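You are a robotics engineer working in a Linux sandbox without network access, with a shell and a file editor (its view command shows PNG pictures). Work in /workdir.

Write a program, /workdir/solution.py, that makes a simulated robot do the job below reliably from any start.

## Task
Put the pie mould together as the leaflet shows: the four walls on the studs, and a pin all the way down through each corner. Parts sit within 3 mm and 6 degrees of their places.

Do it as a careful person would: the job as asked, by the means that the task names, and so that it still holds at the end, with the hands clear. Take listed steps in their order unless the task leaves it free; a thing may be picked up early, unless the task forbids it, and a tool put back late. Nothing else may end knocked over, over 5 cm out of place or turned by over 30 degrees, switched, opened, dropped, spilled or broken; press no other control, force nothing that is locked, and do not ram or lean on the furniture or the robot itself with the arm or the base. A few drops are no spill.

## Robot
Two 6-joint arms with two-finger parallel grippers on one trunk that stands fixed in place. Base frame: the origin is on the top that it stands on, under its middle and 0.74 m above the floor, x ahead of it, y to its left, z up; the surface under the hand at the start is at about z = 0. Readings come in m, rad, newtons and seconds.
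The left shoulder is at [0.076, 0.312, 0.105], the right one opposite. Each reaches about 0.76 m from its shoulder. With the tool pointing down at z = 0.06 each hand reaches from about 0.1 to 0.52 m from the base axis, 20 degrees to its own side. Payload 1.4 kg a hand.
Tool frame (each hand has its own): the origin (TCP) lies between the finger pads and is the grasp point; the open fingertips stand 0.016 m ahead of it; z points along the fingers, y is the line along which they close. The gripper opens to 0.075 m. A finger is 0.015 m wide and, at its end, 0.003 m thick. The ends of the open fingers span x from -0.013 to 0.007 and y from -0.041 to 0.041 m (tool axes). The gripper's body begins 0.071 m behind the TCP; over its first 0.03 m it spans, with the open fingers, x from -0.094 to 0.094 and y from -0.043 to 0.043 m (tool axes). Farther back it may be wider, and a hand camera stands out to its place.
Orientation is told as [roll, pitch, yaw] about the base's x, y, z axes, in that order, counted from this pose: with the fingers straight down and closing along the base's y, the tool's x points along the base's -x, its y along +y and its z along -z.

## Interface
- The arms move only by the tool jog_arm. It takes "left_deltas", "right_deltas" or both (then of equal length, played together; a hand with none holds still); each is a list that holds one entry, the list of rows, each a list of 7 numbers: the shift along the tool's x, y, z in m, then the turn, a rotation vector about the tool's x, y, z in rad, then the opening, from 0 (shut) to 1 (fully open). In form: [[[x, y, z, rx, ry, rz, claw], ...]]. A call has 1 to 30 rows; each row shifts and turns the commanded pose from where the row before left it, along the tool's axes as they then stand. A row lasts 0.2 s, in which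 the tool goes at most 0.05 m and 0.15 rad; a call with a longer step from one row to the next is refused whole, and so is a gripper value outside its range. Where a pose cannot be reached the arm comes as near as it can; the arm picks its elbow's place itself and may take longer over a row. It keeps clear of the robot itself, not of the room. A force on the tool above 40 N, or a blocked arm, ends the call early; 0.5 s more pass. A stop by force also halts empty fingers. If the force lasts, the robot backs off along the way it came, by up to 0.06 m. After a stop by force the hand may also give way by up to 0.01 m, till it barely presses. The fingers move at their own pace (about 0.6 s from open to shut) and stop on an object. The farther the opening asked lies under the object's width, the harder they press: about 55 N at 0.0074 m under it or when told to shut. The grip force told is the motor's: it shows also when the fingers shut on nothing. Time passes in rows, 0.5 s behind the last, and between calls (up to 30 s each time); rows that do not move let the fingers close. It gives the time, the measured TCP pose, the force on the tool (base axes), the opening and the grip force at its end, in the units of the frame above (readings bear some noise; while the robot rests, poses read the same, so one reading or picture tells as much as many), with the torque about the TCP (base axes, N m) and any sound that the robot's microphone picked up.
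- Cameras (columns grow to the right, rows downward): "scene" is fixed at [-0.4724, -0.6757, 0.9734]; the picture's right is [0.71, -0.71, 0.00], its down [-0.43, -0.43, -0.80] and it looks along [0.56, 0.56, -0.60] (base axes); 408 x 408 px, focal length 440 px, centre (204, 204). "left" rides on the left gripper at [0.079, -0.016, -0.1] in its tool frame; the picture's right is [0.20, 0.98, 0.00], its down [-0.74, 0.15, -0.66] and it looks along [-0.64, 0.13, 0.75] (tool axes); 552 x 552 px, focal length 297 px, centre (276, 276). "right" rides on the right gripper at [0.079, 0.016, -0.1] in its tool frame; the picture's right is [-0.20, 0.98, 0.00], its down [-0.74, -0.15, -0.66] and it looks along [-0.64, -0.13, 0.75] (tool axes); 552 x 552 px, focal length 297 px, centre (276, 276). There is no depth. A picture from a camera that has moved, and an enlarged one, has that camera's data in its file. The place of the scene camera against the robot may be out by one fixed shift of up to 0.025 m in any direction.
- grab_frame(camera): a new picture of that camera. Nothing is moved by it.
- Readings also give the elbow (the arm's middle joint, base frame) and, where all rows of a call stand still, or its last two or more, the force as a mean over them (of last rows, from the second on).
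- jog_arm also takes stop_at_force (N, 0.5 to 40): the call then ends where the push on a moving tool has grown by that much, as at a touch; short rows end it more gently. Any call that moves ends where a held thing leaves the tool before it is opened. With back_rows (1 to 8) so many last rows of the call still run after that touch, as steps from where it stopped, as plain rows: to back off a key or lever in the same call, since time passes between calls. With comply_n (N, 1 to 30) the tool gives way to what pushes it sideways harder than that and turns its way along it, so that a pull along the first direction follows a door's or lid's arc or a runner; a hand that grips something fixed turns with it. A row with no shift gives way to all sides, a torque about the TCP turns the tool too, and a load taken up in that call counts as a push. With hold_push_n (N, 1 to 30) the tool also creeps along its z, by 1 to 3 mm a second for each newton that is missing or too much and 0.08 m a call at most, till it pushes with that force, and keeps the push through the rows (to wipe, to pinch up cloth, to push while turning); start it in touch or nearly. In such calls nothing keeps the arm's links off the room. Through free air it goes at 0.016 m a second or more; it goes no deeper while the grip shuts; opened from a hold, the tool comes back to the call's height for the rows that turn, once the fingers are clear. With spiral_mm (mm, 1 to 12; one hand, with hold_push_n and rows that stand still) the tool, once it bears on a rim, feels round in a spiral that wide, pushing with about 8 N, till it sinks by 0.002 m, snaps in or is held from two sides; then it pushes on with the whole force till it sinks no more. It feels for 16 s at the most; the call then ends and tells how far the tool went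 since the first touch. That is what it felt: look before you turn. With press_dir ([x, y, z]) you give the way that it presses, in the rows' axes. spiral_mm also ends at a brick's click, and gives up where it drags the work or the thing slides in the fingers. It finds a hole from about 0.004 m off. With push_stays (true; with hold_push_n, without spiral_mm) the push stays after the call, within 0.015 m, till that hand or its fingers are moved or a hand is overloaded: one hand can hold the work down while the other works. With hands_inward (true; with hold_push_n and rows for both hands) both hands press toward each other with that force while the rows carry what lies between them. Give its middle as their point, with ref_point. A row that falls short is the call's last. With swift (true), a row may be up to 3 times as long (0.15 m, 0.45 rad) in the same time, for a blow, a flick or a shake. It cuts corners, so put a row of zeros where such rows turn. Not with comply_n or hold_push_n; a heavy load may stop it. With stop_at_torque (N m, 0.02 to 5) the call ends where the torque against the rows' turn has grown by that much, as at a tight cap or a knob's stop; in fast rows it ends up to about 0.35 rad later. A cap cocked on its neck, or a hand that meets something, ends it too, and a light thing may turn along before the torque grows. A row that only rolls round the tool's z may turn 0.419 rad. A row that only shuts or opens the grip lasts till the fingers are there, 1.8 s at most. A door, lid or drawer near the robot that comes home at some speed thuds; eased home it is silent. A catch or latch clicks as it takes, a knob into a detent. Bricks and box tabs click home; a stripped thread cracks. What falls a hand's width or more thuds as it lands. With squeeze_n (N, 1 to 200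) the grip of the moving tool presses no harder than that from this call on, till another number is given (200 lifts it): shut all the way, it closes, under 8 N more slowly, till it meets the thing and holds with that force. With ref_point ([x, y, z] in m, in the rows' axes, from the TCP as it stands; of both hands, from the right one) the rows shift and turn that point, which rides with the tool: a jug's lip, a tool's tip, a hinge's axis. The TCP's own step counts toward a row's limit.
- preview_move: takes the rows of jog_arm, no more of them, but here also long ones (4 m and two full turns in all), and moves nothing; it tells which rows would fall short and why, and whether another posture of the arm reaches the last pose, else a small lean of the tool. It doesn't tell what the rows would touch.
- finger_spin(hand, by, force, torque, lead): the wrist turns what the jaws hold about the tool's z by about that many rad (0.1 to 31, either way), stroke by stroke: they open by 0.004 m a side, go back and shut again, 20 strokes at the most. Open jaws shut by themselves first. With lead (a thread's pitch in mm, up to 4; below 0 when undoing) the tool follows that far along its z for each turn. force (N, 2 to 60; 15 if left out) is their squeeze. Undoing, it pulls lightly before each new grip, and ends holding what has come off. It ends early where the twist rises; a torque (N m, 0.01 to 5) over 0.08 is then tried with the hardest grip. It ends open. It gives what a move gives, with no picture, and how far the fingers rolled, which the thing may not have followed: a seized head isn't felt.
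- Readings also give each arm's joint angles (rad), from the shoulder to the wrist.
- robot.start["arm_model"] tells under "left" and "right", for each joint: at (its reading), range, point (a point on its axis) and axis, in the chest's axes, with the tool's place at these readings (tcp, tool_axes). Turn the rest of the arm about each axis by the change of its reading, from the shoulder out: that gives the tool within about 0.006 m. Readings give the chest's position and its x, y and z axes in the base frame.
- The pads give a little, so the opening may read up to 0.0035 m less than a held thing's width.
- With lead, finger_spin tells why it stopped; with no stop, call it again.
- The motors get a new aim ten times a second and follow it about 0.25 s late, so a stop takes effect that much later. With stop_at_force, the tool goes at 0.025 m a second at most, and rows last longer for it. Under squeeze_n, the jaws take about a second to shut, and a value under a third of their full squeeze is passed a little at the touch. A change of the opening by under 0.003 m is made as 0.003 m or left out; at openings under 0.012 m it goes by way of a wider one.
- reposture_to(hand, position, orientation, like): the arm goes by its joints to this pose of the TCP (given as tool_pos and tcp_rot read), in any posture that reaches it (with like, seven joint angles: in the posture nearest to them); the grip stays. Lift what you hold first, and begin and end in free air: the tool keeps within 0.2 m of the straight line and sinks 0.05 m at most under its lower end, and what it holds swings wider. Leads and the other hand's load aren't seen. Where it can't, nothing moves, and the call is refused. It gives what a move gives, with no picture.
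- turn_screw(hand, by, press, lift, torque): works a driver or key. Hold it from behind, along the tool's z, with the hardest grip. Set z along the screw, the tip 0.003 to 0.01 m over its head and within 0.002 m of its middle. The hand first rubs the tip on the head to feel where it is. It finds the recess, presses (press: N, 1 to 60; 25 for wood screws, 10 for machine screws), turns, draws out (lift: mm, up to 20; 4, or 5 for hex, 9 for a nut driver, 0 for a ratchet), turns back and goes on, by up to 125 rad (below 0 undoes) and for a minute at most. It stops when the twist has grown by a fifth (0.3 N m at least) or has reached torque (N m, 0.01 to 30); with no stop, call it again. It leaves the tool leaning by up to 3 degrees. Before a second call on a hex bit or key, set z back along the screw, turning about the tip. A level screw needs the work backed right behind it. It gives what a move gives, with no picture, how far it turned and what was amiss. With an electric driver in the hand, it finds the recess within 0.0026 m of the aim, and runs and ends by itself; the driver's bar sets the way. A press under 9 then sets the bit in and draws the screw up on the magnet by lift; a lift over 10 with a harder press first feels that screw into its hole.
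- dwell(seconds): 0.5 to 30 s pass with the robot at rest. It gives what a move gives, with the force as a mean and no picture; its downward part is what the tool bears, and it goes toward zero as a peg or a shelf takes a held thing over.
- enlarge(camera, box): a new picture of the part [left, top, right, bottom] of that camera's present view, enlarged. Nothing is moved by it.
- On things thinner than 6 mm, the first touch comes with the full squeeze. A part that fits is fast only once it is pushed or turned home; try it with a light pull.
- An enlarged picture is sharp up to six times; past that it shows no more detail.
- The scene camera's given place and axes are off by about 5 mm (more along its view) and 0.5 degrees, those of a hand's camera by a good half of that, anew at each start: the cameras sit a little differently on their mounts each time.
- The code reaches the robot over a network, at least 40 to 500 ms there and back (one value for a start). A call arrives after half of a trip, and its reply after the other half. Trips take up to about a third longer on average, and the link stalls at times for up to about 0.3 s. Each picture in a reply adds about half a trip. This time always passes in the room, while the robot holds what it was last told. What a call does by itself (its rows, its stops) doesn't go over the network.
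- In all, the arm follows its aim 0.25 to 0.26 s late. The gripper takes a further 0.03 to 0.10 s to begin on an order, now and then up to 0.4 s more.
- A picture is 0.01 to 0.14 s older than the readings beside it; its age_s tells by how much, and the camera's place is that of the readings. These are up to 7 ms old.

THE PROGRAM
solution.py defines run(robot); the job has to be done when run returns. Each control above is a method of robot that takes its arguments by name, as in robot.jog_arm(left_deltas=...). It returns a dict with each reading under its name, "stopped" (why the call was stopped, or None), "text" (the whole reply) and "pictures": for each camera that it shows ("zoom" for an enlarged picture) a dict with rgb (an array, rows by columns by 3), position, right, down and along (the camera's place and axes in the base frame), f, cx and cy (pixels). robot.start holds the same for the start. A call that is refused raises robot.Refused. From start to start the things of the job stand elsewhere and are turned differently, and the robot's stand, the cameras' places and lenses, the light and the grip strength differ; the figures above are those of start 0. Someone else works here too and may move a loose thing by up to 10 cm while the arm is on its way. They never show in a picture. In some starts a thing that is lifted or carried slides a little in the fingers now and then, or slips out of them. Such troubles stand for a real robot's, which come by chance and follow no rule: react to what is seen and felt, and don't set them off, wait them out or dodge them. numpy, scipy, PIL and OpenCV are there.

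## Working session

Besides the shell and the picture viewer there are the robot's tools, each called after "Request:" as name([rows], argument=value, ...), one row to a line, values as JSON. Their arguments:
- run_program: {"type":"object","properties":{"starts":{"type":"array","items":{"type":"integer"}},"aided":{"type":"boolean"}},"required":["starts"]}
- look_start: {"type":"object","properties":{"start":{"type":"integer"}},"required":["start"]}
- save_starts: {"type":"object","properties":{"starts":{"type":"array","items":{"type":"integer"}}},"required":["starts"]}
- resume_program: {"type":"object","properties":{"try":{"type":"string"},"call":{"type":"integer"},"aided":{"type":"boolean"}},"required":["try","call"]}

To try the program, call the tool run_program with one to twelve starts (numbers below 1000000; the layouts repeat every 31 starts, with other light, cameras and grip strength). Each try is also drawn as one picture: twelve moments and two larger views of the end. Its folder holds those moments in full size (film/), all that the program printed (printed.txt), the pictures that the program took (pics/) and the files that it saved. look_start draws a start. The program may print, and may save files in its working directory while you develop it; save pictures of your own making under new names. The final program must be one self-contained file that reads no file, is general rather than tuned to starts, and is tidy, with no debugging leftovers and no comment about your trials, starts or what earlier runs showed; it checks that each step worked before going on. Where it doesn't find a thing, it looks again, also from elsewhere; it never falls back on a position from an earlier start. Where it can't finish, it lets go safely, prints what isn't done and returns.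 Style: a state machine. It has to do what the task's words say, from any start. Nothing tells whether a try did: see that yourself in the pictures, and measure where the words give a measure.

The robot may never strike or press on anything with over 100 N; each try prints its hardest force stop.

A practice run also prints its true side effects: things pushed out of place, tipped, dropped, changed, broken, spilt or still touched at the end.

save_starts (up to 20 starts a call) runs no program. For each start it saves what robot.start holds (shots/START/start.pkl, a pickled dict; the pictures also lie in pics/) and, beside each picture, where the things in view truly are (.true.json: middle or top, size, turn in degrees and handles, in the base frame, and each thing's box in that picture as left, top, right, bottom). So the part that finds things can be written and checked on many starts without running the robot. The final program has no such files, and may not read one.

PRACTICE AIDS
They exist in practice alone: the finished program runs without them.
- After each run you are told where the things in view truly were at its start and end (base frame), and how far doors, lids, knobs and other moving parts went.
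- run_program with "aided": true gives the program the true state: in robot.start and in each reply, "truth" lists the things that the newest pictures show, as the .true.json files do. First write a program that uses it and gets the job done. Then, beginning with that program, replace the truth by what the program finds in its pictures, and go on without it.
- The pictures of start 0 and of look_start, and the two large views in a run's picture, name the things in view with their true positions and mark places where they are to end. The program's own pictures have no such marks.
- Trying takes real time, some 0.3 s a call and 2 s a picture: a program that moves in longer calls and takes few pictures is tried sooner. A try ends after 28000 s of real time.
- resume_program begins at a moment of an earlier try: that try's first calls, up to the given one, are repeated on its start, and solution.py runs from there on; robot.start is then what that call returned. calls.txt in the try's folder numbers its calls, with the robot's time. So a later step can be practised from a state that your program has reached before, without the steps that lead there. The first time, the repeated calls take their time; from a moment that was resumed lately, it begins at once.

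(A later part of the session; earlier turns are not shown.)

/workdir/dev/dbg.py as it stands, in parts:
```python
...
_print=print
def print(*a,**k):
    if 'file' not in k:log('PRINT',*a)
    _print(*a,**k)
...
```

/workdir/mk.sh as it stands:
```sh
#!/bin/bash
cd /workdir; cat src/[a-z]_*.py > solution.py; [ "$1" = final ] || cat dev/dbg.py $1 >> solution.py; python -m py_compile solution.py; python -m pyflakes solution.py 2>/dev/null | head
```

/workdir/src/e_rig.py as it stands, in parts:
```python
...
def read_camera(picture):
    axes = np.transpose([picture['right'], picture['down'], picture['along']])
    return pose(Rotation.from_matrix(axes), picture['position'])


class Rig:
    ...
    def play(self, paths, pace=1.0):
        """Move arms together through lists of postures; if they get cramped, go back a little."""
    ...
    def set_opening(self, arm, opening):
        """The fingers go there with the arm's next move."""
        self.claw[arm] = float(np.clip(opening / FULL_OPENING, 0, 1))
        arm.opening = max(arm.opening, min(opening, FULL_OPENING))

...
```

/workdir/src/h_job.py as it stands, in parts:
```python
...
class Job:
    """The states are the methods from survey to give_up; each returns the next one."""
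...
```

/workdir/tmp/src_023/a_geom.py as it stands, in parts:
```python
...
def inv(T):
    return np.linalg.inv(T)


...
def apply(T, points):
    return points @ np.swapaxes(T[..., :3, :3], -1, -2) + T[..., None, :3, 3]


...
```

```bash
cd /workdir; grep "found" runs/023_start87/log.txt | head -12| cut -c1-150; cat runs/023_start87/printed.txt | cut -c1-200 | head -40; sed -n '/PRINT Setback/,$p' runs/023_start84/log.txt | sed -n 17,50p | cut -c1-150;  cat dev/moved.py | head -20
```

```text
  29.9    found floor0 [0.388 0.098 0.007] yaw -92 tilt -0 None on None
  29.9    found parts board1 [ 0.426 -0.235  0.019] yaw 12 tilt 0 None on None
  29.9    found parts board2 [0.291 0.38  0.021] yaw 2 tilt 0 None on None
  29.9    found leaflet3 [0.581 0.342 0.127] yaw 0 tilt 0 None on None
  29.9    found short4 [ 0.284 -0.137  0.042] yaw -95 tilt 0 None on None
  29.9    found long5 [ 0.451 -0.269  0.042] yaw -82 tilt -0 None on None
  29.9    found short6 [0.274 0.239 0.019] yaw 8 tilt 104 None on None
  29.9    found long7 [0.341 0.381 0.044] yaw 92 tilt -1 None on None
  29.9    found pin8 [ 0.395 -0.278  0.051] yaw 99 tilt -0 None on parts board1
  29.9    found pin9 [0.25  0.413 0.053] yaw 92 tilt -0 None on parts board2
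  29.9    found pin10 [0.208 0.462 0.053] yaw 92 tilt -0 None on parts board2
  29.9    found pin11 [ 0.366 -0.335  0.051] yaw 106 tilt -0 None on parts board1
Setback in fetch: the short wall is not where it was.
The pie mould is put together.
 266.9    glide l miss [ 0.2  1.2 -0.7] 0.3deg F [ 1. -0. -2.]
 268.4    glide l miss [ 0.2  1.6 -0.7] 0.4deg F [-1.  1. -1.]
 269.9    glide l miss [-0.2  0.1 -0.3] 0.2deg F [ 2.  0. -3.]
 269.9    v48 r x3.6 floor0 q0.51 n265 d[-0.2 -0.1 -0.1 -0.1 -0.2 -0.0] 
 269.9    v48 r x3.6 short4 q0.55 n119 d[-0.5 0.1 0.3 0.1 0.1 -0.0] hold[0.1 0.6 1.0 -0.1 0.1 -0.3]
 269.9    v49 l x1.6 floor0 q0.65 n237 d[-0.1 -1.4 0.2 0.1 0.2 0.1] 
 269.9    v49 l x1.6 short4 q0.72 n99 d[-0.5 -0.0 0.1 0.1 -0.0 -0.1] hold[-0.0 0.7 1.2 -0.1 0.0 -0.4]
 274.2    glide l miss [1.1 0.5 2.1] 0.4deg F [ 0.  0. -0.]
 275.7    glide l miss [ 0.5 -0.5  1.7] 0.4deg F [ 1. -1. -2.]
 277.2    glide l miss [-1.1 -0.8  1. ] 0.1deg F [-0.  0. -2.]
 278.8    glide l miss [ 0.3 -0.5  0.9] 0.3deg F [ 3. -1. -0.]
 278.8    v50 r x3.6 floor0 q0.52 n274 d[0.2 0.2 -0.1 0.1 -0.2 -0.1] 
 278.8    v50 r x3.6 short4 q0.62 n130 d[0.6 0.2 0.1 0.1 0.1 0.0] hold[-0.3 0.7 1.4 -0.1 0.1 -0.4]
 278.8    v51 l x1.6 floor0 q0.64 n239 d[0.6 0.2 -0.4 0.1 0.2 0.0] 
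 278.8    v51 l x1.6 short4 q0.71 n105 d[-0.3 -0.0 0.1 0.1 -0.1 -0.1] hold[-0.1 0.7 1.5 -0.1 0.1 -0.4]
 283.9    glide l miss [-0.3 -0.7  0.4] 0.1deg F [2. 0. 0.]
 285.4    glide l miss [-0.  -0.2  0.3] 0.1deg F [ 0.  1. -1.]
 285.4    v52 r x3.6 floor0 q0.51 n269 d[-0.0 0.1 -0.3 -0.0 -0.1 -0.0] 
 285.4    v52 r x3.6 short4 q0.66 n131 d[0.4 0.3 0.2 0.1 0.2 0.1] hold[-0.5 0.7 1.5 -0.1 0.2 -0.4]
 285.4    v53 l x1.6 floor0 q0.66 n238 d[0.3 0.1 -0.5 0.2 0.2 0.0] 
 285.4    v53 l x1.6 short4 q0.70 n102 d[-0.3 -0.1 0.2 -0.0 -0.2 -0.1] hold[-0.2 0.7 1.7 -0.1 0.1 -0.4]
 285.4 LOWER
 290.8    glide l miss [-0.5  0.1  3.3] 0.2deg F [ 3. -1.  3.]
 290.8    v54 r x3.7 floor0 q0.52 n255 d[-0.2 -0.2 0.0 0.0 -0.1 0.1] 
 290.8    v54 r x3.7 short4 q0.63 n110 d[0.0 0.1 0.0 0.1 0.1 -0.1] hold[-0.2 0.6 1.7 -0.1 0.2 -0.3]
 290.8    v55 l x1.6 floor0 q0.68 n212 d[0.8 -0.1 -0.3 0.2 -0.0 0.1] 
 290.8    v55 l x1.6 short4 q0.69 n81 d[-0.5 0.1 0.1 0.1 0.0 0.1] hold[-0.1 0.7 1.6 -0.1 0.3 -0.4]
 290.8    berth short4 1 -0.2 -0.9 0.5 -0.0 0.3 -0.1
 295.4    grip l 0.02 -> 0.0204 0.0
 298.0    glide l miss [ 0.3 -1.   1.5] 0.4deg F [-9.  3. -3.]
 298.0 CHECK
 298.0    v56 r x3.6 floor0 q0.55 n244 d[-0.3 -0.1 0.1 -0.1 -0.0 0.0] 
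 298.0    sits v56 short4 True q0.65 n125 d[0.2 -0.3 0.5 0.7 -0.1 -0.1] spin -90
 298.0 FETCH short6 left slot 0 cost 1.3 grip[4.1 0.4 52.5 178.5 0.0 -23.5] 0.034
import sys,pickle,glob,numpy as np
# truth-based: things whose position changed between pictures while far from the hands
for r in sorted(glob.glob('/workdir/runs/0[12]*/dump.pkl')):
    if len(sys.argv)>1 and not any(a in r for a in sys.argv[1:]):continue
    try:D=pickle.load(open(r,'rb'))
    except Exception:continue
    first={};out=[]
    for i,d in enumerate(D):
        for t in d.get('truth') or []:
            n=t['name'];c=np.array(t['centre'])
            if 'floor' in n or 'board' in n or 'leaflet' in n:
                if n in first and np.linalg.norm(c-first[n])>.006:out.append('%s v%d t%.0f %s'%(n,i,d['t'],((c-first[n])*1000).round()))
                first[n]=c
            elif 'wall' in n and 'mould' in n or 'mould pin' in n:
                L=first.setdefault(n,[])
                if i<14:L.append(c)
                elif t['foot_top_z'][0]<.0135 and abs(t['foot_top_z'][0]-.007)>.003 and 'wall' in n and L and min(np.linalg.norm(c-x) for x in L)>.012:out.append('%s v%d t%.0f at %s'%(n,i,d['t'],c));L.append(c)
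    print(r[14:-9],out[:5])
```

Request:
run_program(starts=[92,123,111,120,93,94])

```text
start 92: the program ran to its end; ended at 694 s after 344 calls; force stops 0; side effects: none; picture: runs/025_start92/film.png
truly, at the start (base frame, m): mould floor middle [0.209, -0.063, 0.009], turned -21.0 degrees; long mould wall middle [0.372, 0.27, 0.043], turned -94.0 degrees; short mould wall middle [0.445, 0.232, 0.043], turned 91.0 degrees; mould pin middle [0.285, 0.313, 0.051], turned -94.0 degrees; mould pin middle [0.248, 0.366, 0.051], turned -94.0 degrees; long mould wall middle [0.488, -0.182, 0.004], turned 122.0 degrees; short mould wall middle [0.426, -0.406, 0.043], turned 95.0 degrees; pale mould parts board middle [0.322, 0.274, 0.021], turned -94.0 degrees; dark mould parts board middle [0.295, -0.339, 0.021], turned -91.0 degrees; mould leaflet middle [0.65, 0.281, 0.133], turned -81.0 degrees
truly, at the end (base frame, m): mould floor middle [0.209, -0.063, 0.009], turned -21.0 degrees; long mould wall middle [0.224, -0.021, 0.037], turned 159.0 degrees; short mould wall middle [0.301, -0.099, 0.037], turned 69.0 degrees; mould pin middle [0.131, 0.013, 0.053], turned 69.0 degrees; mould pin middle [0.316, -0.058, 0.053], turned 159.0 degrees; long mould wall middle [0.192, -0.104, 0.037], turned -21.0 degrees; short mould wall middle [0.115, -0.028, 0.037], turned -111.0 degrees; mould pin middle [0.101, -0.069, 0.053], turned 69.0 degrees; mould pin middle [0.285, -0.138, 0.053], turned 69.0 degrees; dark mould parts board middle [0.295, -0.339, 0.021], turned -91.0 degrees; pale mould parts board middle [0.322, 0.274, 0.021], turned -94.0 degrees; press leaflet middle [0.135, -0.419, -0.179], turned 180.0 degrees
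The pie mould is put together.

start 123: the program ran to its end; ended at 751 s after 333 calls; force stops 0; side effects: none; picture: runs/025_start123/film.png
truly, at the start (base frame, m): mould floor middle [0.209, -0.063, 0.009], turned -21.0 degrees; long mould wall middle [0.372, 0.27, 0.043], turned -94.0 degrees; short mould wall middle [0.445, 0.232, 0.043], turned 91.0 degrees; mould pin middle [0.285, 0.313, 0.051], turned -94.0 degrees; mould pin middle [0.248, 0.366, 0.051], turned -94.0 degrees; long mould wall middle [0.488, -0.182, 0.004], turned 122.0 degrees; short mould wall middle [0.426, -0.406, 0.043], turned 95.0 degrees; pale mould parts board middle [0.322, 0.274, 0.021], turned -94.0 degrees; dark mould parts board middle [0.295, -0.339, 0.021], turned -91.0 degrees; mould leaflet middle [0.65, 0.281, 0.133], turned -81.0 degrees
truly, at the end (base frame, m): mould floor middle [0.209, -0.063, 0.009], turned -21.0 degrees; long mould wall middle [0.225, -0.021, 0.037], turned 159.0 degrees; short mould wall middle [0.302, -0.098, 0.037], turned 69.0 degrees; mould pin middle [0.132, 0.013, 0.053], turned 69.0 degrees; mould pin middle [0.316, -0.057, 0.053], turned 157.0 degrees; long mould wall middle [0.193, -0.105, 0.037], turned -21.0 degrees; short mould wall middle [0.115, -0.028, 0.037], turned -111.0 degrees; mould pin middle [0.102, -0.068, 0.053], turned 69.0 degrees; mould pin middle [0.286, -0.138, 0.053], turned -21.0 degrees; dark mould parts board middle [0.295, -0.339, 0.021], turned -91.0 degrees; pale mould parts board middle [0.322, 0.274, 0.021], turned -94.0 degrees; press leaflet middle [0.135, -0.419, -0.179], turned 180.0 degrees
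truly, parts that move: blue gift box right front ear turns from 90 (shut) to 0 (open) degrees: -0 at the start, -0 to -0 on the way, -0 at the end
The pie mould is put together.

start 111: the program ran to its end; ended at 576 s after 300 calls; force stops 0; side effects: none; picture: runs/025_start111/film.png
truly, at the start (base frame, m): mould floor middle [0.277, -0.027, 0.009], turned 31.0 degrees; long mould wall middle [0.402, 0.32, 0.043], turned 92.0 degrees; short mould wall middle [0.241, 0.213, 0.043], turned -86.0 degrees; mould pin middle [0.258, 0.306, 0.051], turned -86.0 degrees; mould pin middle [0.214, 0.353, 0.051], turned -86.0 degrees; long mould wall middle [0.314, -0.327, 0.043], turned 102.0 degrees; short mould wall middle [0.479, -0.248, 0.01], turned -98.0 degrees; pale mould parts board middle [0.301, 0.273, 0.021], turned -86.0 degrees; dark mould parts board middle [0.302, -0.313, 0.021], turned -78.0 degrees; mould leaflet middle [0.626, 0.312, 0.133], turned -74.0 degrees
truly, at the end (base frame, m): mould floor middle [0.277, -0.027, 0.009], turned 31.0 degrees; long mould wall middle [0.299, -0.065, 0.037], turned 31.0 degrees; short mould wall middle [0.191, -0.079, 0.037], turned -60.0 degrees; mould pin middle [0.339, 0.06, 0.053], turned -150.0 degrees; mould pin middle [0.17, -0.041, 0.053], turned 31.0 degrees; long mould wall middle [0.253, 0.011, 0.037], turned -149.0 degrees; short mould wall middle [0.362, 0.024, 0.037], turned 121.0 degrees; mould pin middle [0.214, -0.115, 0.053], turned 31.0 degrees; mould pin middle [0.383, -0.013, 0.053], turned 30.0 degrees; pale mould parts board middle [0.301, 0.273, 0.021], turned -86.0 degrees; dark mould parts board middle [0.302, -0.313, 0.021], turned -78.0 degrees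; press leaflet middle [0.135, -0.419, -0.179], turned 180.0 degrees
truly, parts that move: blue gift box front wall turns from 90 (shut) to 0 (open) degrees: 0 at the start, 0 to 0 on the way, 0 at the end
The pie mould is put together.

start 120: the program ran to its end; ended at 700 s after 356 calls; force stops 0; side effects: none; picture: runs/025_start120/film.png
truly, at the start (base frame, m): mould floor middle [0.392, -0.058, 0.009], turned 173.0 degrees; long mould wall middle [0.353, 0.274, 0.043], turned -92.0 degrees; short mould wall middle [0.223, 0.156, 0.022], turned 2.0 degrees; long mould wall middle [0.423, -0.246, 0.043], turned 147.0 degrees; short mould wall middle [0.14, -0.397, 0.01], turned 88.0 degrees; mould pin middle [0.288, -0.367, 0.051], turned -95.0 degrees; mould pin middle [0.243, -0.413, 0.051], turned -95.0 degrees; dark mould parts board middle [0.331, -0.337, 0.021], turned -95.0 degrees; pale mould parts board middle [0.302, 0.276, 0.021], turned -92.0 degrees; mould leaflet middle [0.632, 0.248, 0.133], turned -89.0 degrees
truly, at the end (base frame, m): mould floor middle [0.392, -0.058, 0.009], turned 173.0 degrees; long mould wall middle [0.387, -0.101, 0.037], turned -7.0 degrees; short mould wall middle [0.292, -0.045, 0.037], turned -97.0 degrees; mould pin middle [0.299, -0.003, 0.053], turned 173.0 degrees; mould pin middle [0.289, -0.088, 0.053], turned 173.0 degrees; long mould wall middle [0.397, -0.014, 0.037], turned 173.0 degrees; short mould wall middle [0.491, -0.07, 0.037], turned 83.0 degrees; mould pin middle [0.485, -0.112, 0.053], turned -7.0 degrees; mould pin middle [0.495, -0.027, 0.053], turned -7.0 degrees; dark mould parts board middle [0.33, -0.337, 0.021], turned -95.0 degrees; pale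 mould parts board middle [0.302, 0.276, 0.021], turned -92.0 degrees; press leaflet middle [0.135, -0.419, -0.179], turned 180.0 degrees
The pie mould is put together.

start 93: the program ran to its end; ended at 656 s after 356 calls; force stops 0; side effects: none; picture: runs/025_start93/film.png
truly, at the start (base frame, m): mould floor middle [0.341, 0.041, 0.009], turned 22.0 degrees; long mould wall middle [0.326, 0.567, 0.004], turned 174.0 degrees; short mould wall middle [0.206, 0.209, 0.031], turned -106.0 degrees; mould pin middle [0.27, 0.411, 0.051], turned -90.0 degrees; mould pin middle [0.23, 0.461, 0.051], turned -90.0 degrees; long mould wall middle [0.456, -0.311, 0.043], turned -98.0 degrees; short mould wall middle [0.303, -0.285, 0.043], turned 92.0 degrees; mould pin middle [0.384, -0.296, 0.051], turned -85.0 degrees; mould pin middle [0.349, -0.35, 0.051], turned -85.0 degrees; dark mould parts board middle [0.421, -0.259, 0.021], turned -85.0 degrees; pale mould parts board middle [0.31, 0.375, 0.021], turned -90.0 degrees; mould leaflet middle [0.663, 0.376, 0.133], turned -95.0 degrees
truly, at the end (base frame, m): mould floor middle [0.341, 0.041, 0.009], turned 22.0 degrees; long mould wall middle [0.357, -0.001, 0.037], turned 21.0 degrees; short mould wall middle [0.434, 0.077, 0.037], turned 111.0 degrees; mould pin middle [0.418, 0.117, 0.053], turned -159.0 degrees; mould pin middle [0.449, 0.037, 0.053], turned -158.0 degrees; long mould wall middle [0.325, 0.083, 0.037], turned -158.0 degrees; short mould wall middle [0.248, 0.004, 0.037], turned -69.0 degrees; mould pin middle [0.265, -0.036, 0.053], turned 22.0 degrees; mould pin middle [0.234, 0.044, 0.053], turned 22.0 degrees; pale mould parts board middle [0.31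, 0.375, 0.021], turned -90.0 degrees; dark mould parts board middle [0.421, -0.259, 0.021], turned -85.0 degrees
The pie mould is put together.

start 94: the program ran to its end; ended at 551 s after 293 calls; force stops 0; side effects: none; picture: runs/025_start94/film.png
truly, at the start (base frame, m): mould floor middle [0.264, 0.038, 0.009], turned -135.0 degrees; long mould wall middle [0.376, 0.323, 0.043], turned -89.0 degrees; short mould wall middle [0.441, 0.303, 0.043], turned 60.0 degrees; long mould wall middle [0.449, -0.221, 0.043], turned 176.0 degrees; short mould wall middle [0.457, -0.371, 0.043], turned 36.0 degrees; mould pin middle [0.289, -0.312, 0.051], turned -107.0 degrees; mould pin middle [0.237, -0.349, 0.051], turned -107.0 degrees; dark mould parts board middle [0.337, -0.291, 0.021], turned -106.0 degrees; pale mould parts board middle [0.326, 0.322, 0.021], turned -89.0 degrees; mould leaflet middle [0.646, 0.298, 0.133], turned -94.0 degrees
truly, at the end (base frame, m): mould floor middle [0.264, 0.038, 0.009], turned -135.0 degrees; long mould wall middle [0.295, 0.006, 0.037], turned 44.0 degrees; short mould wall middle [0.335, 0.107, 0.037], turned 134.0 degrees; mould pin middle [0.305, 0.138, 0.053], turned -135.0 degrees; mould pin middle [0.364, 0.076, 0.053], turned 164.0 degrees; long mould wall middle [0.232, 0.07, 0.037], turned -136.0 degrees; short mould wall middle [0.191, -0.032, 0.037], turned -45.0 degrees; mould pin middle [0.162, 0.0, 0.053], turned -135.0 degrees; mould pin middle [0.223, -0.062, 0.053], turned -136.0 degrees; pale mould parts board middle [0.326, 0.322, 0.021], turned -89.0 degrees; dark mould parts board middle [0.337, -0.29, 0.021], turned -107.0 degrees
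The pie mould is put together.
```

```bash
cd /workdir; ls runs | tail -8; for d in runs/025_*; do echo $d; grep -h "PRINT\|SET_ASIDE\|HAND_OVER\|SOUND\|STOP" $d/log.txt | cut -c1-130; done
```

```text
023_start92
024_start92
025_start111
025_start120
025_start123
025_start92
025_start93
025_start94
runs/025_start111
 237.0 HAND_OVER short5 right slot 0 cost 14.3 grip[14.0 20.5 1.5 0.0 127.3 -127.3] 0.024
 576.0 PRINT The pie mould is put together.
runs/025_start120
 184.6 HAND_OVER short4 left slot 0 cost 13.3 grip[0.0 20.5 1.5 90.0 0.0 0.0] 0.024
 277.1 HAND_OVER short7 right slot 0 cost 15.4 grip[0.0 20.5 1.5 0.0 127.3 -127.3] 0.014
 315.6 SET_ASIDE short7 left slot 0 cost 15.4 grip[7.0 0.4 52.2 180.0 0.0 0.0] 0.034
 699.6 PRINT The pie mould is put together.
runs/025_start123
 153.7 HAND_OVER long4 right slot 0 cost 14.4 grip[0.0 -3.7 30.0 -80.0 0.0 0.0] 0.075
 750.7 PRINT The pie mould is put together.
runs/025_start92
 136.2 HAND_OVER long4 right slot 1 cost 14.5 grip[0.0 -3.7 30.0 -80.0 0.0 0.0] 0.075
 167.7 SET_ASIDE long4 left slot 1 cost 14.5 grip[40.0 0.4 52.2 0.0 180.0 0.0] 0.034
 694.5 PRINT The pie mould is put together.
runs/025_start93
 139.4 HAND_OVER long5 left slot 0 cost 13.9 grip[0.0 -3.7 30.0 0.0 115.7 137.9] 0.075
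 655.9 PRINT The pie mould is put together.
runs/025_start94
 550.7 PRINT The pie mould is put together.
```

View /workdir/runs/025_start92/film.png

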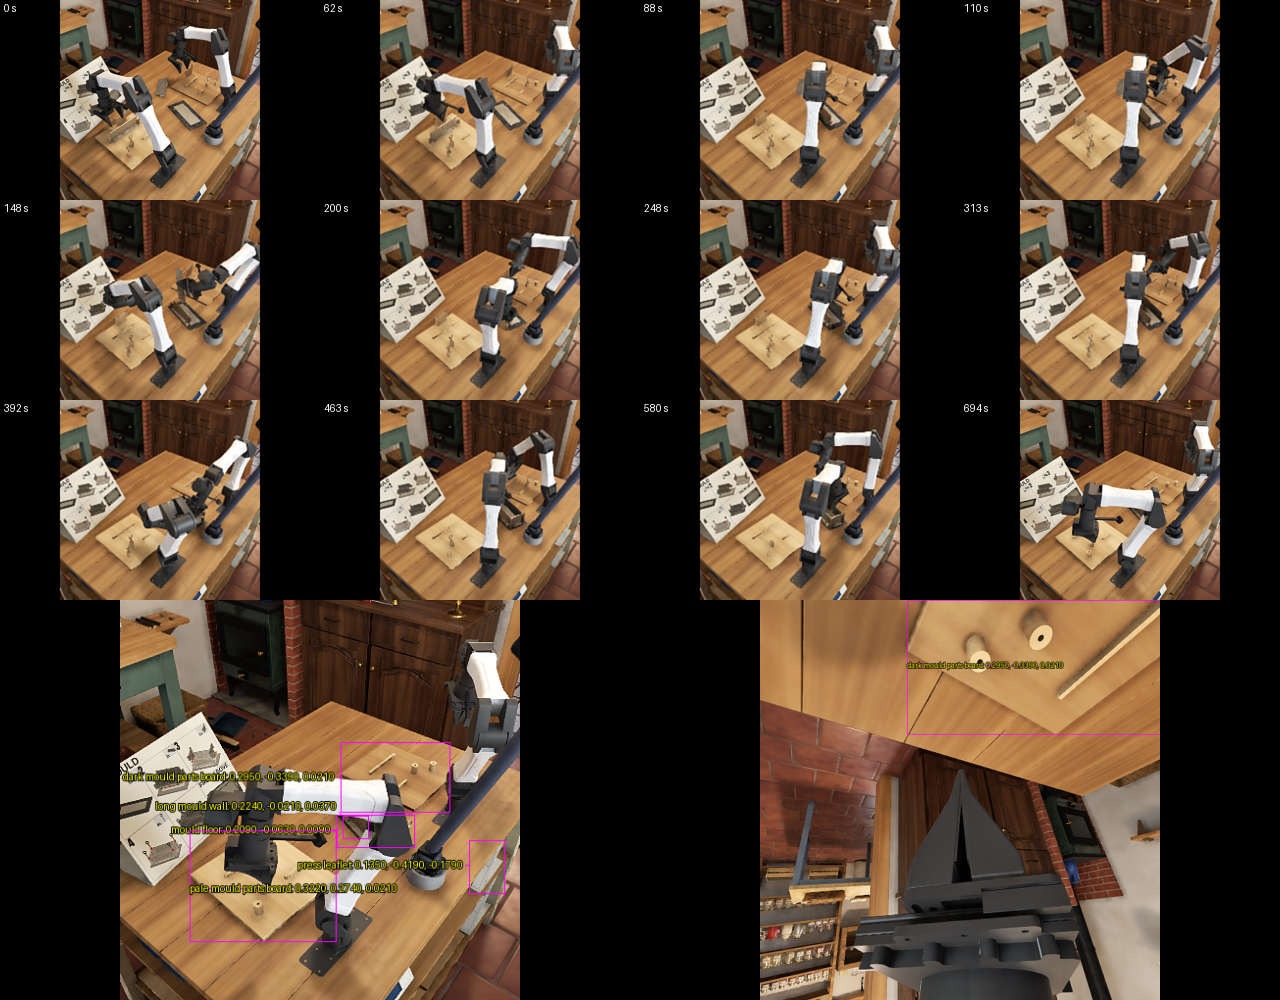

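```bash
cd /workdir; cat src/b_shapes.py; ls tmp/*.png | head -50
```

```text
# ------------------------------------------------------------------ drawings of the things

class Shape:
    """Solids (for hiding and collisions) and points along the edges that a camera may see."""

    def __init__(self, step, contrast=3.0):
        self.step, self.contrast = step * MM, contrast  # an edge with this contrast counts half
        self.boxes, self.rods, self._edges = [], [], []

    def edge(self, points, directions, radius=0.0):
        """With a radius, the points lie on a rod's axis and stand for one side of its outline."""
        self._edges.append(np.c_[points * MM, np.broadcast_to(directions, points.shape),
                                 np.full((len(points), 2), (radius * MM, len(self._edges)))])

    def line(self, a, b, radius=0.0):
        a, b = np.array(a, float), np.array(b, float)
        count = max(1, int(norm(b - a) * MM / self.step + 0.37))
        self.edge(a + np.outer((np.arange(count) + 0.5) / count, b - a), (b - a) / norm(b - a), radius)

    def circle(self, centre, axis, size, count=14, radius=0.0):
        rim = turn(axis, np.arange(count) * 2 * np.pi / count + 0.1)[:, :3]
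        self.edge(centre + size * rim[..., (axis + 1) % 3], rim[..., (axis + 2) % 3], radius)

    def box(self, *spans, edges=True):
        spans = np.sort(np.array(spans, float))
        self.boxes.append(spans.T * MM)
        for a, b in combinations(np.array(list(product(*spans))), 2):
            if edges and (a != b).sum() == 1 and norm(b - a) > 3.3:
                self.line(a, b)

    def rod(self, centre, axis, span, radius, ends=(0, 1), count=14):
        tips = np.array([centre, centre], float)
        tips[:, axis] = span
        self.rods.append((axis, tips * MM, radius * MM))
        self.line(*tips, radius)
        self.line(*tips, -radius)
        for end in ends:
            self.circle(tips[end], axis, radius, count)

    def finish(self):
        """Drop the edges that lie inside or flush with a solid, and derive the collision data."""
        rows = np.vstack(self._edges)
        points, along = rows[:, :3], rows[:, 3:6]
        across = np.roll(along, 1, 1), np.roll(along, 2, 1)
        filled = sum(self.holds(points + 2e-4 * (i * across[0] + j * across[1])).astype(int)
                     for i, j in product((-1, 1), repeat=2))
        rows = rows[(rows[:, 6] != 0) | (abs(along).max(1) < 1 - 1e-9) | (filled % 2 == 1)]
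        self.points, self.along, self.radius = rows[:, :3], rows[:, 3:6], rows[:, 6]
        self.group = rows[:, 7].astype(int)
        self.bounds = np.array(self.boxes + [tips + np.outer((-r, r), np.arange(3) != axis)
                                             for axis, tips, r in self.rods])
        self.extent = np.array([self.bounds[:, 0].min(0), self.bounds[:, 1].max(0)])
        self.corners = np.array(list(product(*self.extent.T)))
        self.balls = np.c_[self.points, abs(self.radius)][::2]
        return self

    def holds(self, points):
        inside = np.zeros(len(points), bool)
        for low, high in self.boxes:
            inside |= ((points > low) & (points < high)).all(1)
        for axis, (low, high), radius in self.rods:
            inside |= ((points[:, axis] > low[axis]) & (points[:, axis] < high[axis])
                       & (norm(np.delete(points - low, axis, 1)) < radius))
        return inside

    def outline(self, eye):
        sideways = np.cross(self.along, eye - self.points)
        return self.points + sideways * (self.radius / (norm(sideways) + 1e-12))[:, None]

    def hides(self, eye, points, skin=1.2e-4):
        """Which of the points the solids hide from the eye."""
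        rays = np.where(abs(points - eye) < 1e-9, 1e-9, points - eye)
        hidden = np.zeros(len(points), bool)

        def crossed(enter, leave):
            return (enter < leave) & (enter < 1) & (leave > 0)

        def through(low, high, ray):
            a, b = (low + skin - eye) / ray, (high - skin - eye) / ray
            return np.minimum(a, b), np.maximum(a, b)

        enter, leave = through(*self.extent, rays)
        near = np.flatnonzero(crossed(enter.max(1), leave.min(1)))
        if len(near) == 0:
            return hidden
        for low, high in self.boxes:
            enter, leave = through(low, high, rays[near])
            hidden[near] |= crossed(enter.max(1), leave.min(1))
        for axis, (low, high), radius in self.rods:
            flat, off = np.delete(rays[near], axis, 1), np.delete(eye - low, axis)
            square, mixed = (flat ** 2).sum(1), flat @ off
            root = np.sqrt(np.maximum(mixed ** 2 - square * (off @ off - (radius - skin) ** 2), 0))
            enter, leave = through(low, high, rays[near])
            hidden[near] |= crossed(np.maximum((-mixed - root) / square, enter[:, axis]),
                                    np.minimum((-mixed + root) / square, leave[:, axis]))
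        return hidden

    def distance(self, points, solids=slice(None)):
        bounds = self.bounds[solids]
        beyond = np.maximum(bounds[:, 0] - points[:, None], points[:, None] - bounds[:, 1])
        return (norm(np.maximum(beyond, 0)) + np.minimum(beyond.max(-1), 0)).min(1)


class Assembly:
    """A body and those that are fixed to it, taken as one shape."""
    outline = Shape.outline

    def __init__(self, base, parts):
        self.members = [(base.shape, np.eye(4))] + [(part.shape, part.local) for part in parts]
        self.step, self.contrast = base.shape.step, base.shape.contrast
        self.points = np.vstack([apply(T, shape.points) for shape, T in self.members])
        self.along = np.vstack([shape.along @ T[:3, :3].T for shape, T in self.members])
        self.radius = np.concatenate([shape.radius for shape, _ in self.members])
        self.group = np.concatenate([shape.group + 100 * i for i, (shape, _) in enumerate(self.members)])

    def hides(self, eye, points):
        return np.any([shape.hides(apply(inv(T), eye[None])[0], apply(inv(T), points))
                       for shape, T in self.members], 0)


QUADRANTS = list(product((-1, 1), repeat=2))
PLATE_TOP, STUD_TOP, BOARD_TOP, POST_TOP = 6.5, 17.0, 12.0, 42.0
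WALL_TOP, FLANGE_WIDTH, HOLE_OUT, KNUCKLE_OUT = 62.2, 17.1, 9.3, 6.1
CORNER, POSTS = (98.5, 43.0), ((-40, 35), (-80, 85.3))
PIN_TIP, PIN_COLLAR, PIN_SEAT = -67.0, -14.3, 81.5


def floor_shape():
    shape = Shape(5)
    shape.box((-116.2, 116.2), (-59.3, 59.3), (0, PLATE_TOP))
    shape.box((-89.1, 89.1), (-33.7, 33.7), (PLATE_TOP, 9.5))
    for (i, j), (x, y) in product(QUADRANTS, ((60, 46.1), (101.7, 16))):
        shape.rod((i * x, j * y, 0), Z, (PLATE_TOP, STUD_TOP - 2.5), 2.9, ends=())
        shape.circle((i * x, j * y, STUD_TOP), Z, 2.0, 8)
    return shape.finish()


def wall_shape(length, flange, hole, knuckle, knuckle_span, step):
    """x runs along the wall, y outward to the flange, z up from its foot; lengths are halves."""
    shape = Shape(step)
    shape.box((-length, length), (-1.1, 0.3), (0, WALL_TOP - 1.5))
    shape.box((-flange, flange), (0, FLANGE_WIDTH), (0, 2.7))
    shape.rod((0, 0.4, WALL_TOP - 1.5), X, (1 - length, length - 1), 1.55, ends=())
    for i in (-1, 1):
        for z in (0, 2.7):
            shape.circle((i * hole, HOLE_OUT, z), Z, 3.8)
        shape.rod((i * knuckle, KNUCKLE_OUT, 0), Z, knuckle_span, 6, count=18)
        shape.circle((i * knuckle, KNUCKLE_OUT, knuckle_span[1]), Z, 4.3)
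        shape.box((i * (knuckle - 11.6), i * (knuckle - 4)), (-0.2, 3.4), knuckle_span)
    return shape.finish()


def pin_shape():
    """The origin is the ring's middle, z points up the pin and y through the ring."""
    shape = Shape(3, contrast=1.6)  # the shaft mirrors what is around it
    shape.rod((0, 0, 0), Z, (PIN_TIP + 3, PIN_COLLAR), 2, ends=())
    shape.rod((0, 0, 0), Z, (PIN_COLLAR, PIN_COLLAR + 3), 5.1)
    for radius in (-1.95, 1.95):
        shape.circle((0, 0, 0), Y, 9.9, 24, radius)
    for i in (-1, 1):
        shape.box((i * 8.5, i * 11.3), (-1.5, 1.5), (-4, 4), edges=False)
        shape.box((-4, 4), (-1.5, 1.5), (i * 8.5, i * 11.3), edges=False)
    return shape.finish()


def board_shape(hand):
    """A board with two rails and two posts; the two boards are mirror images."""
    shape = Shape(8)
    shape.box((-145, 145), (-130, 130), (0, BOARD_TOP))
    shape.box((62.6, 70), (-75, 75), (BOARD_TOP, 24))
    shape.box((-53.9, -46.5), (-81.3 * hand, -29.3 * hand), (BOARD_TOP, 24))
    for x, y in POSTS:
        shape.rod((x, y * hand, 0), Z, (BOARD_TOP, POST_TOP), 11)
    return shape.finish()


def leaflet_shape():
    """The leaflet's face, leaning back toward x, with z up along it."""
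    shape = Shape(14)
    shape.box((0, 3), (-210, 210), (0, 297))
    shape.box((3, 40), (-210, 210), (0, 297), edges=False)
    return shape.finish()


FLOOR, PIN, LEAFLET = floor_shape(), pin_shape(), leaflet_shape()
LEAFLET_REST = shift(z=5 * MM) @ turn(Y, 28 * DEG)
BOARDS = {hand: board_shape(hand) for hand in (1, -1)}
LONG_WALL = wall_shape(89.2, 81.9, 60, CORNER[X], (0, 29.9), 4)
SHORT_WALL = wall_shape(34.4, 26.4, 16, CORNER[Y], (31, 62), 3)
WALLS = (LONG_WALL, SHORT_WALL)


def wall_slots(headings, out):
    return turn(Z, np.array(headings) * DEG) @ shift(0, (out - KNUCKLE_OUT) * MM, PLATE_TOP * MM)


# Where the parts belong in the mould floor's frame, and where the pins wait in a board's frame.
SLOTS = {LONG_WALL: wall_slots((0, 180), CORNER[Y]), SHORT_WALL: wall_slots((90, 270), CORNER[X]),
         PIN: shift(*(np.array(QUADRANTS) * CORNER * MM).T, PIN_SEAT * MM)}
STANDS = {shape: shift(*(np.array(POSTS) * (1, hand) * MM).T, (BOARD_TOP - PIN_TIP) * MM) @ turn(Z, np.pi / 2)
          for hand, shape in BOARDS.items()}
SPINS = turn(Z, np.arange(0, 360, 30) * DEG)
# The points of a part that are lined up on its way down, and those that show that it sits.
AIM_POINTS = {LONG_WALL: np.array([(-75, HOLE_OUT, 0), (75, HOLE_OUT, 0), (0, 0, 30)]) * MM,
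              SHORT_WALL: np.array([(-25, HOLE_OUT, 0), (25, HOLE_OUT, 0), (0, 0, 35)]) * MM,
              PIN: np.array([(0, 0, PIN_TIP), (0, 0, -40)]) * MM}
SEAT_POINTS = {**AIM_POINTS, PIN: np.array([(0, 0, PIN_COLLAR)]) * MM}
tmp/a.png
tmp/b.png
tmp/sc0.png
tmp/sc1.png
tmp/sc2.png
tmp/w2.png
tmp/w28.png
tmp/z2.png
tmp/z28.png
```

```bash
cd /workdir; python - <<'E'
import pickle,cv2,numpy as np
D=pickle.load(open('runs/025_start94/dump.pkl','rb'))
ims=[cv2.imdecode(D[i]['png'],1) for i in range(14)]
rows=[np.hstack([cv2.resize(x,(250,250),interpolation=cv2.INTER_AREA) for x in ims[k:k+7]]) for k in (0,7)]
cv2.imwrite('tmp/a.png',np.vstack(rows))
E
find . -name "*leaf*" | head; ls start0/pics; ls | head -40
```

```text
000_left.json
000_left.png
000_right.json
000_right.png
000_scene.json
000_scene.png
__pycache__
dev
mk.sh
pics
runs
shots
solution.py
src
start0
tmp
tools_mont.py
```

View /workdir/start0/pics/000_scene.png

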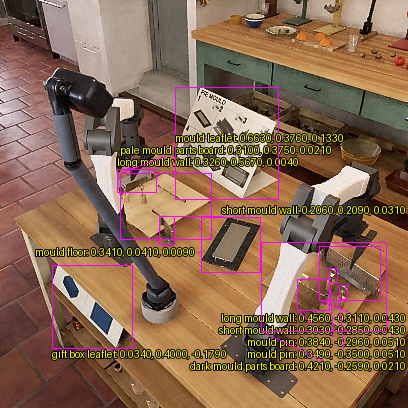

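```bash
cd /workdir; ls runs | head -20; ls runs/00[1-3]*/pics | head -60; ls pics | head
```

```text
003_start9
004_start9
005_start2
005_start28
006_start0
006_start1
006_start10
006_start19
006_start2
006_start25
006_start28
006_start3
006_start4
006_start5
006_start6
006_start9
007_start1
007_start3
008_start0
008_start3
000_left.json
000_left.png
000_right.json
000_right.png
000_scene.json
000_scene.png
```

```bash
cd /workdir; du -sh runs; for d in runs/003_start9 runs/004_start9 runs/005_start2 runs/025_start92; do ls $d; ls $d/pics 2>/dev/null | wc -l; done; cat > tmp/probe2.py <<'E'
def run(robot):
    job=Job(robot);rig=job.rig;arm=rig.arms[0]
    rig.play({a:[a.q-(0,.3,0,0,0,0)] for a in rig.arms})
    rig.set_opening(arm,0)
    rig.play({arm:[np.array([-.1,-.35,1.75,.95,0,0])]})
    p=robot.grab_frame(camera='left')['pictures']['left'];cv2.imwrite('l0.png',p['rgb'][...,::-1])
    T=read_camera(p);pts=apply(inv(T),np.array([[.65,.3+y,.13+z] for y in(-.2,.2) for z in (-.12,.12)]));px=pts[:,:2]/pts[:,2:]*p['f']+276;_print(px)
    lo=np.clip(px.min(0)-10,0,552);hi=np.clip(px.max(0)+10,0,552);s=int(max(hi-lo)/2)+10
    for i in (0,1):
        for j in (0,1):
            a=int(np.clip(lo[0]+i*(s-20),0,552-s));b=int(np.clip(lo[1]+j*(s-20),0,552-s))
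            cv2.imwrite(f'z{j}{i}.png',robot.enlarge(camera='left',box=[a,b,a+s,b+s])['pictures']['zoom']['rgb'][...,::-1])
E
./mk.sh tmp/probe2.py
```

```text
6.2G	runs
pics
6
calls.txt
film
film.png
pics
printed.txt
solution.py
12
calls.txt
film
film.png
log.pkl
pics
printed.txt
solution.py
46
calls.txt
dump.pkl
film
film.png
log.txt
pics
printed.txt
solution.py
236
```

Request:
resume_program(try="025_start94", call=1)

```text
start 94: the program crashed; ended at 1 s after 0 calls; force stops 0; side effects: none; picture: runs/026_start94/film.png
truly, at the start (base frame, m): mould floor middle [0.264, 0.038, 0.009], turned -135.0 degrees; long mould wall middle [0.376, 0.323, 0.043], turned -89.0 degrees; short mould wall middle [0.441, 0.303, 0.043], turned 60.0 degrees; long mould wall middle [0.449, -0.221, 0.043], turned 176.0 degrees; short mould wall middle [0.457, -0.371, 0.043], turned 36.0 degrees; mould pin middle [0.289, -0.312, 0.051], turned -107.0 degrees; mould pin middle [0.237, -0.349, 0.051], turned -107.0 degrees; dark mould parts board middle [0.337, -0.291, 0.021], turned -106.0 degrees; pale mould parts board middle [0.326, 0.322, 0.021], turned -89.0 degrees; mould leaflet middle [0.646, 0.298, 0.133], turned -94.0 degrees
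truly, at the end (base frame, m): mould floor middle [0.264, 0.038, 0.009], turned -135.0 degrees; long mould wall middle [0.376, 0.323, 0.043], turned -89.0 degrees; short mould wall middle [0.441, 0.303, 0.043], turned 60.0 degrees; long mould wall middle [0.449, -0.221, 0.043], turned 176.0 degrees; short mould wall middle [0.457, -0.371, 0.043], turned 36.0 degrees; mould pin middle [0.289, -0.312, 0.051], turned -107.0 degrees; mould pin middle [0.237, -0.349, 0.051], turned -107.0 degrees; dark mould parts board middle [0.337, -0.291, 0.021], turned -106.0 degrees; pale mould parts board middle [0.326, 0.322, 0.021], turned -89.0 degrees; mould leaflet middle [0.646, 0.298, 0.133], turned -94.0 degrees
Traceback (most recent call last):
  File "solution.py", line 2241, in run
    job=Job(robot);rig=job.rig;arm=rig.arms[0]
  File "solution.py", line 1759, in __init__
    self.scene = Scene(robot)
                 ~~~~~^^^^^^^
  File "solution.py", line 1048, in __init__
    self.rig, self.bodies, self.lost = Rig(robot, self.belief), [], []
                                       ~~~^^^^^^^^^^^^^^^^^^^^
  File "solution.py", line 870, in __init__
    given, meant = read_camera(robot.start['pictures'][name]), tool @ MOUNTS[name]
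                               ~~~~~~~~~~~~~~~~~~~~~~~^^^^^^
KeyError: 'left'
```

```bash
cd /workdir; sed -i "s/^    job=Job(robot);/    for h in SIDES:robot.start['pictures'][h]=robot.grab_frame(camera=h)['pictures'][h]\n    job=Job(robot);/" tmp/probe2.py; ./mk.sh tmp/probe2.py; df -h /workdir | tail -1
```

```text
/dev/vda        252G  8.2G   73G  11% /
```

Request:
resume_program(try="025_start94", call=1)

```text
start 94: the program ran to its end; ended at 4 s after 9 calls; force stops 0; side effects: none; picture: runs/027_start94/film.png
truly, at the start (base frame, m): mould floor middle [0.264, 0.038, 0.009], turned -135.0 degrees; long mould wall middle [0.376, 0.323, 0.043], turned -89.0 degrees; short mould wall middle [0.441, 0.303, 0.043], turned 60.0 degrees; long mould wall middle [0.449, -0.221, 0.043], turned 176.0 degrees; short mould wall middle [0.457, -0.371, 0.043], turned 36.0 degrees; mould pin middle [0.289, -0.312, 0.051], turned -107.0 degrees; mould pin middle [0.237, -0.349, 0.051], turned -107.0 degrees; dark mould parts board middle [0.337, -0.291, 0.021], turned -106.0 degrees; pale mould parts board middle [0.326, 0.322, 0.021], turned -89.0 degrees; mould leaflet middle [0.646, 0.298, 0.133], turned -94.0 degrees
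truly, at the end (base frame, m): mould floor middle [0.264, 0.038, 0.009], turned -135.0 degrees; long mould wall middle [0.376, 0.323, 0.043], turned -89.0 degrees; short mould wall middle [0.441, 0.303, 0.043], turned 60.0 degrees; long mould wall middle [0.449, -0.221, 0.043], turned 176.0 degrees; short mould wall middle [0.457, -0.371, 0.043], turned 36.0 degrees; mould pin middle [0.289, -0.312, 0.051], turned -107.0 degrees; mould pin middle [0.237, -0.349, 0.051], turned -107.0 degrees; pale mould parts board middle [0.326, 0.322, 0.021], turned -89.0 degrees; dark mould parts board middle [0.337, -0.291, 0.021], turned -106.0 degrees; mould leaflet middle [0.646, 0.298, 0.133], turned -94.0 degrees
[[175.52754133  97.04673935]
 [146.22443333 260.84604915]
 [444.08393862 143.14340431]
 [425.67405849 303.08672518]]
```

```bash
cd /workdir/runs/027_start94; python -c "
import cv2,numpy as np
im=np.vstack([np.hstack([cv2.imread(f'z{j}{i}.png') for i in (0,1)]) for j in (0,1)]);print(im.shape);cv2.imwrite('/workdir/tmp/a.png',im)"
```

```text
(1104, 1104, 3)
```

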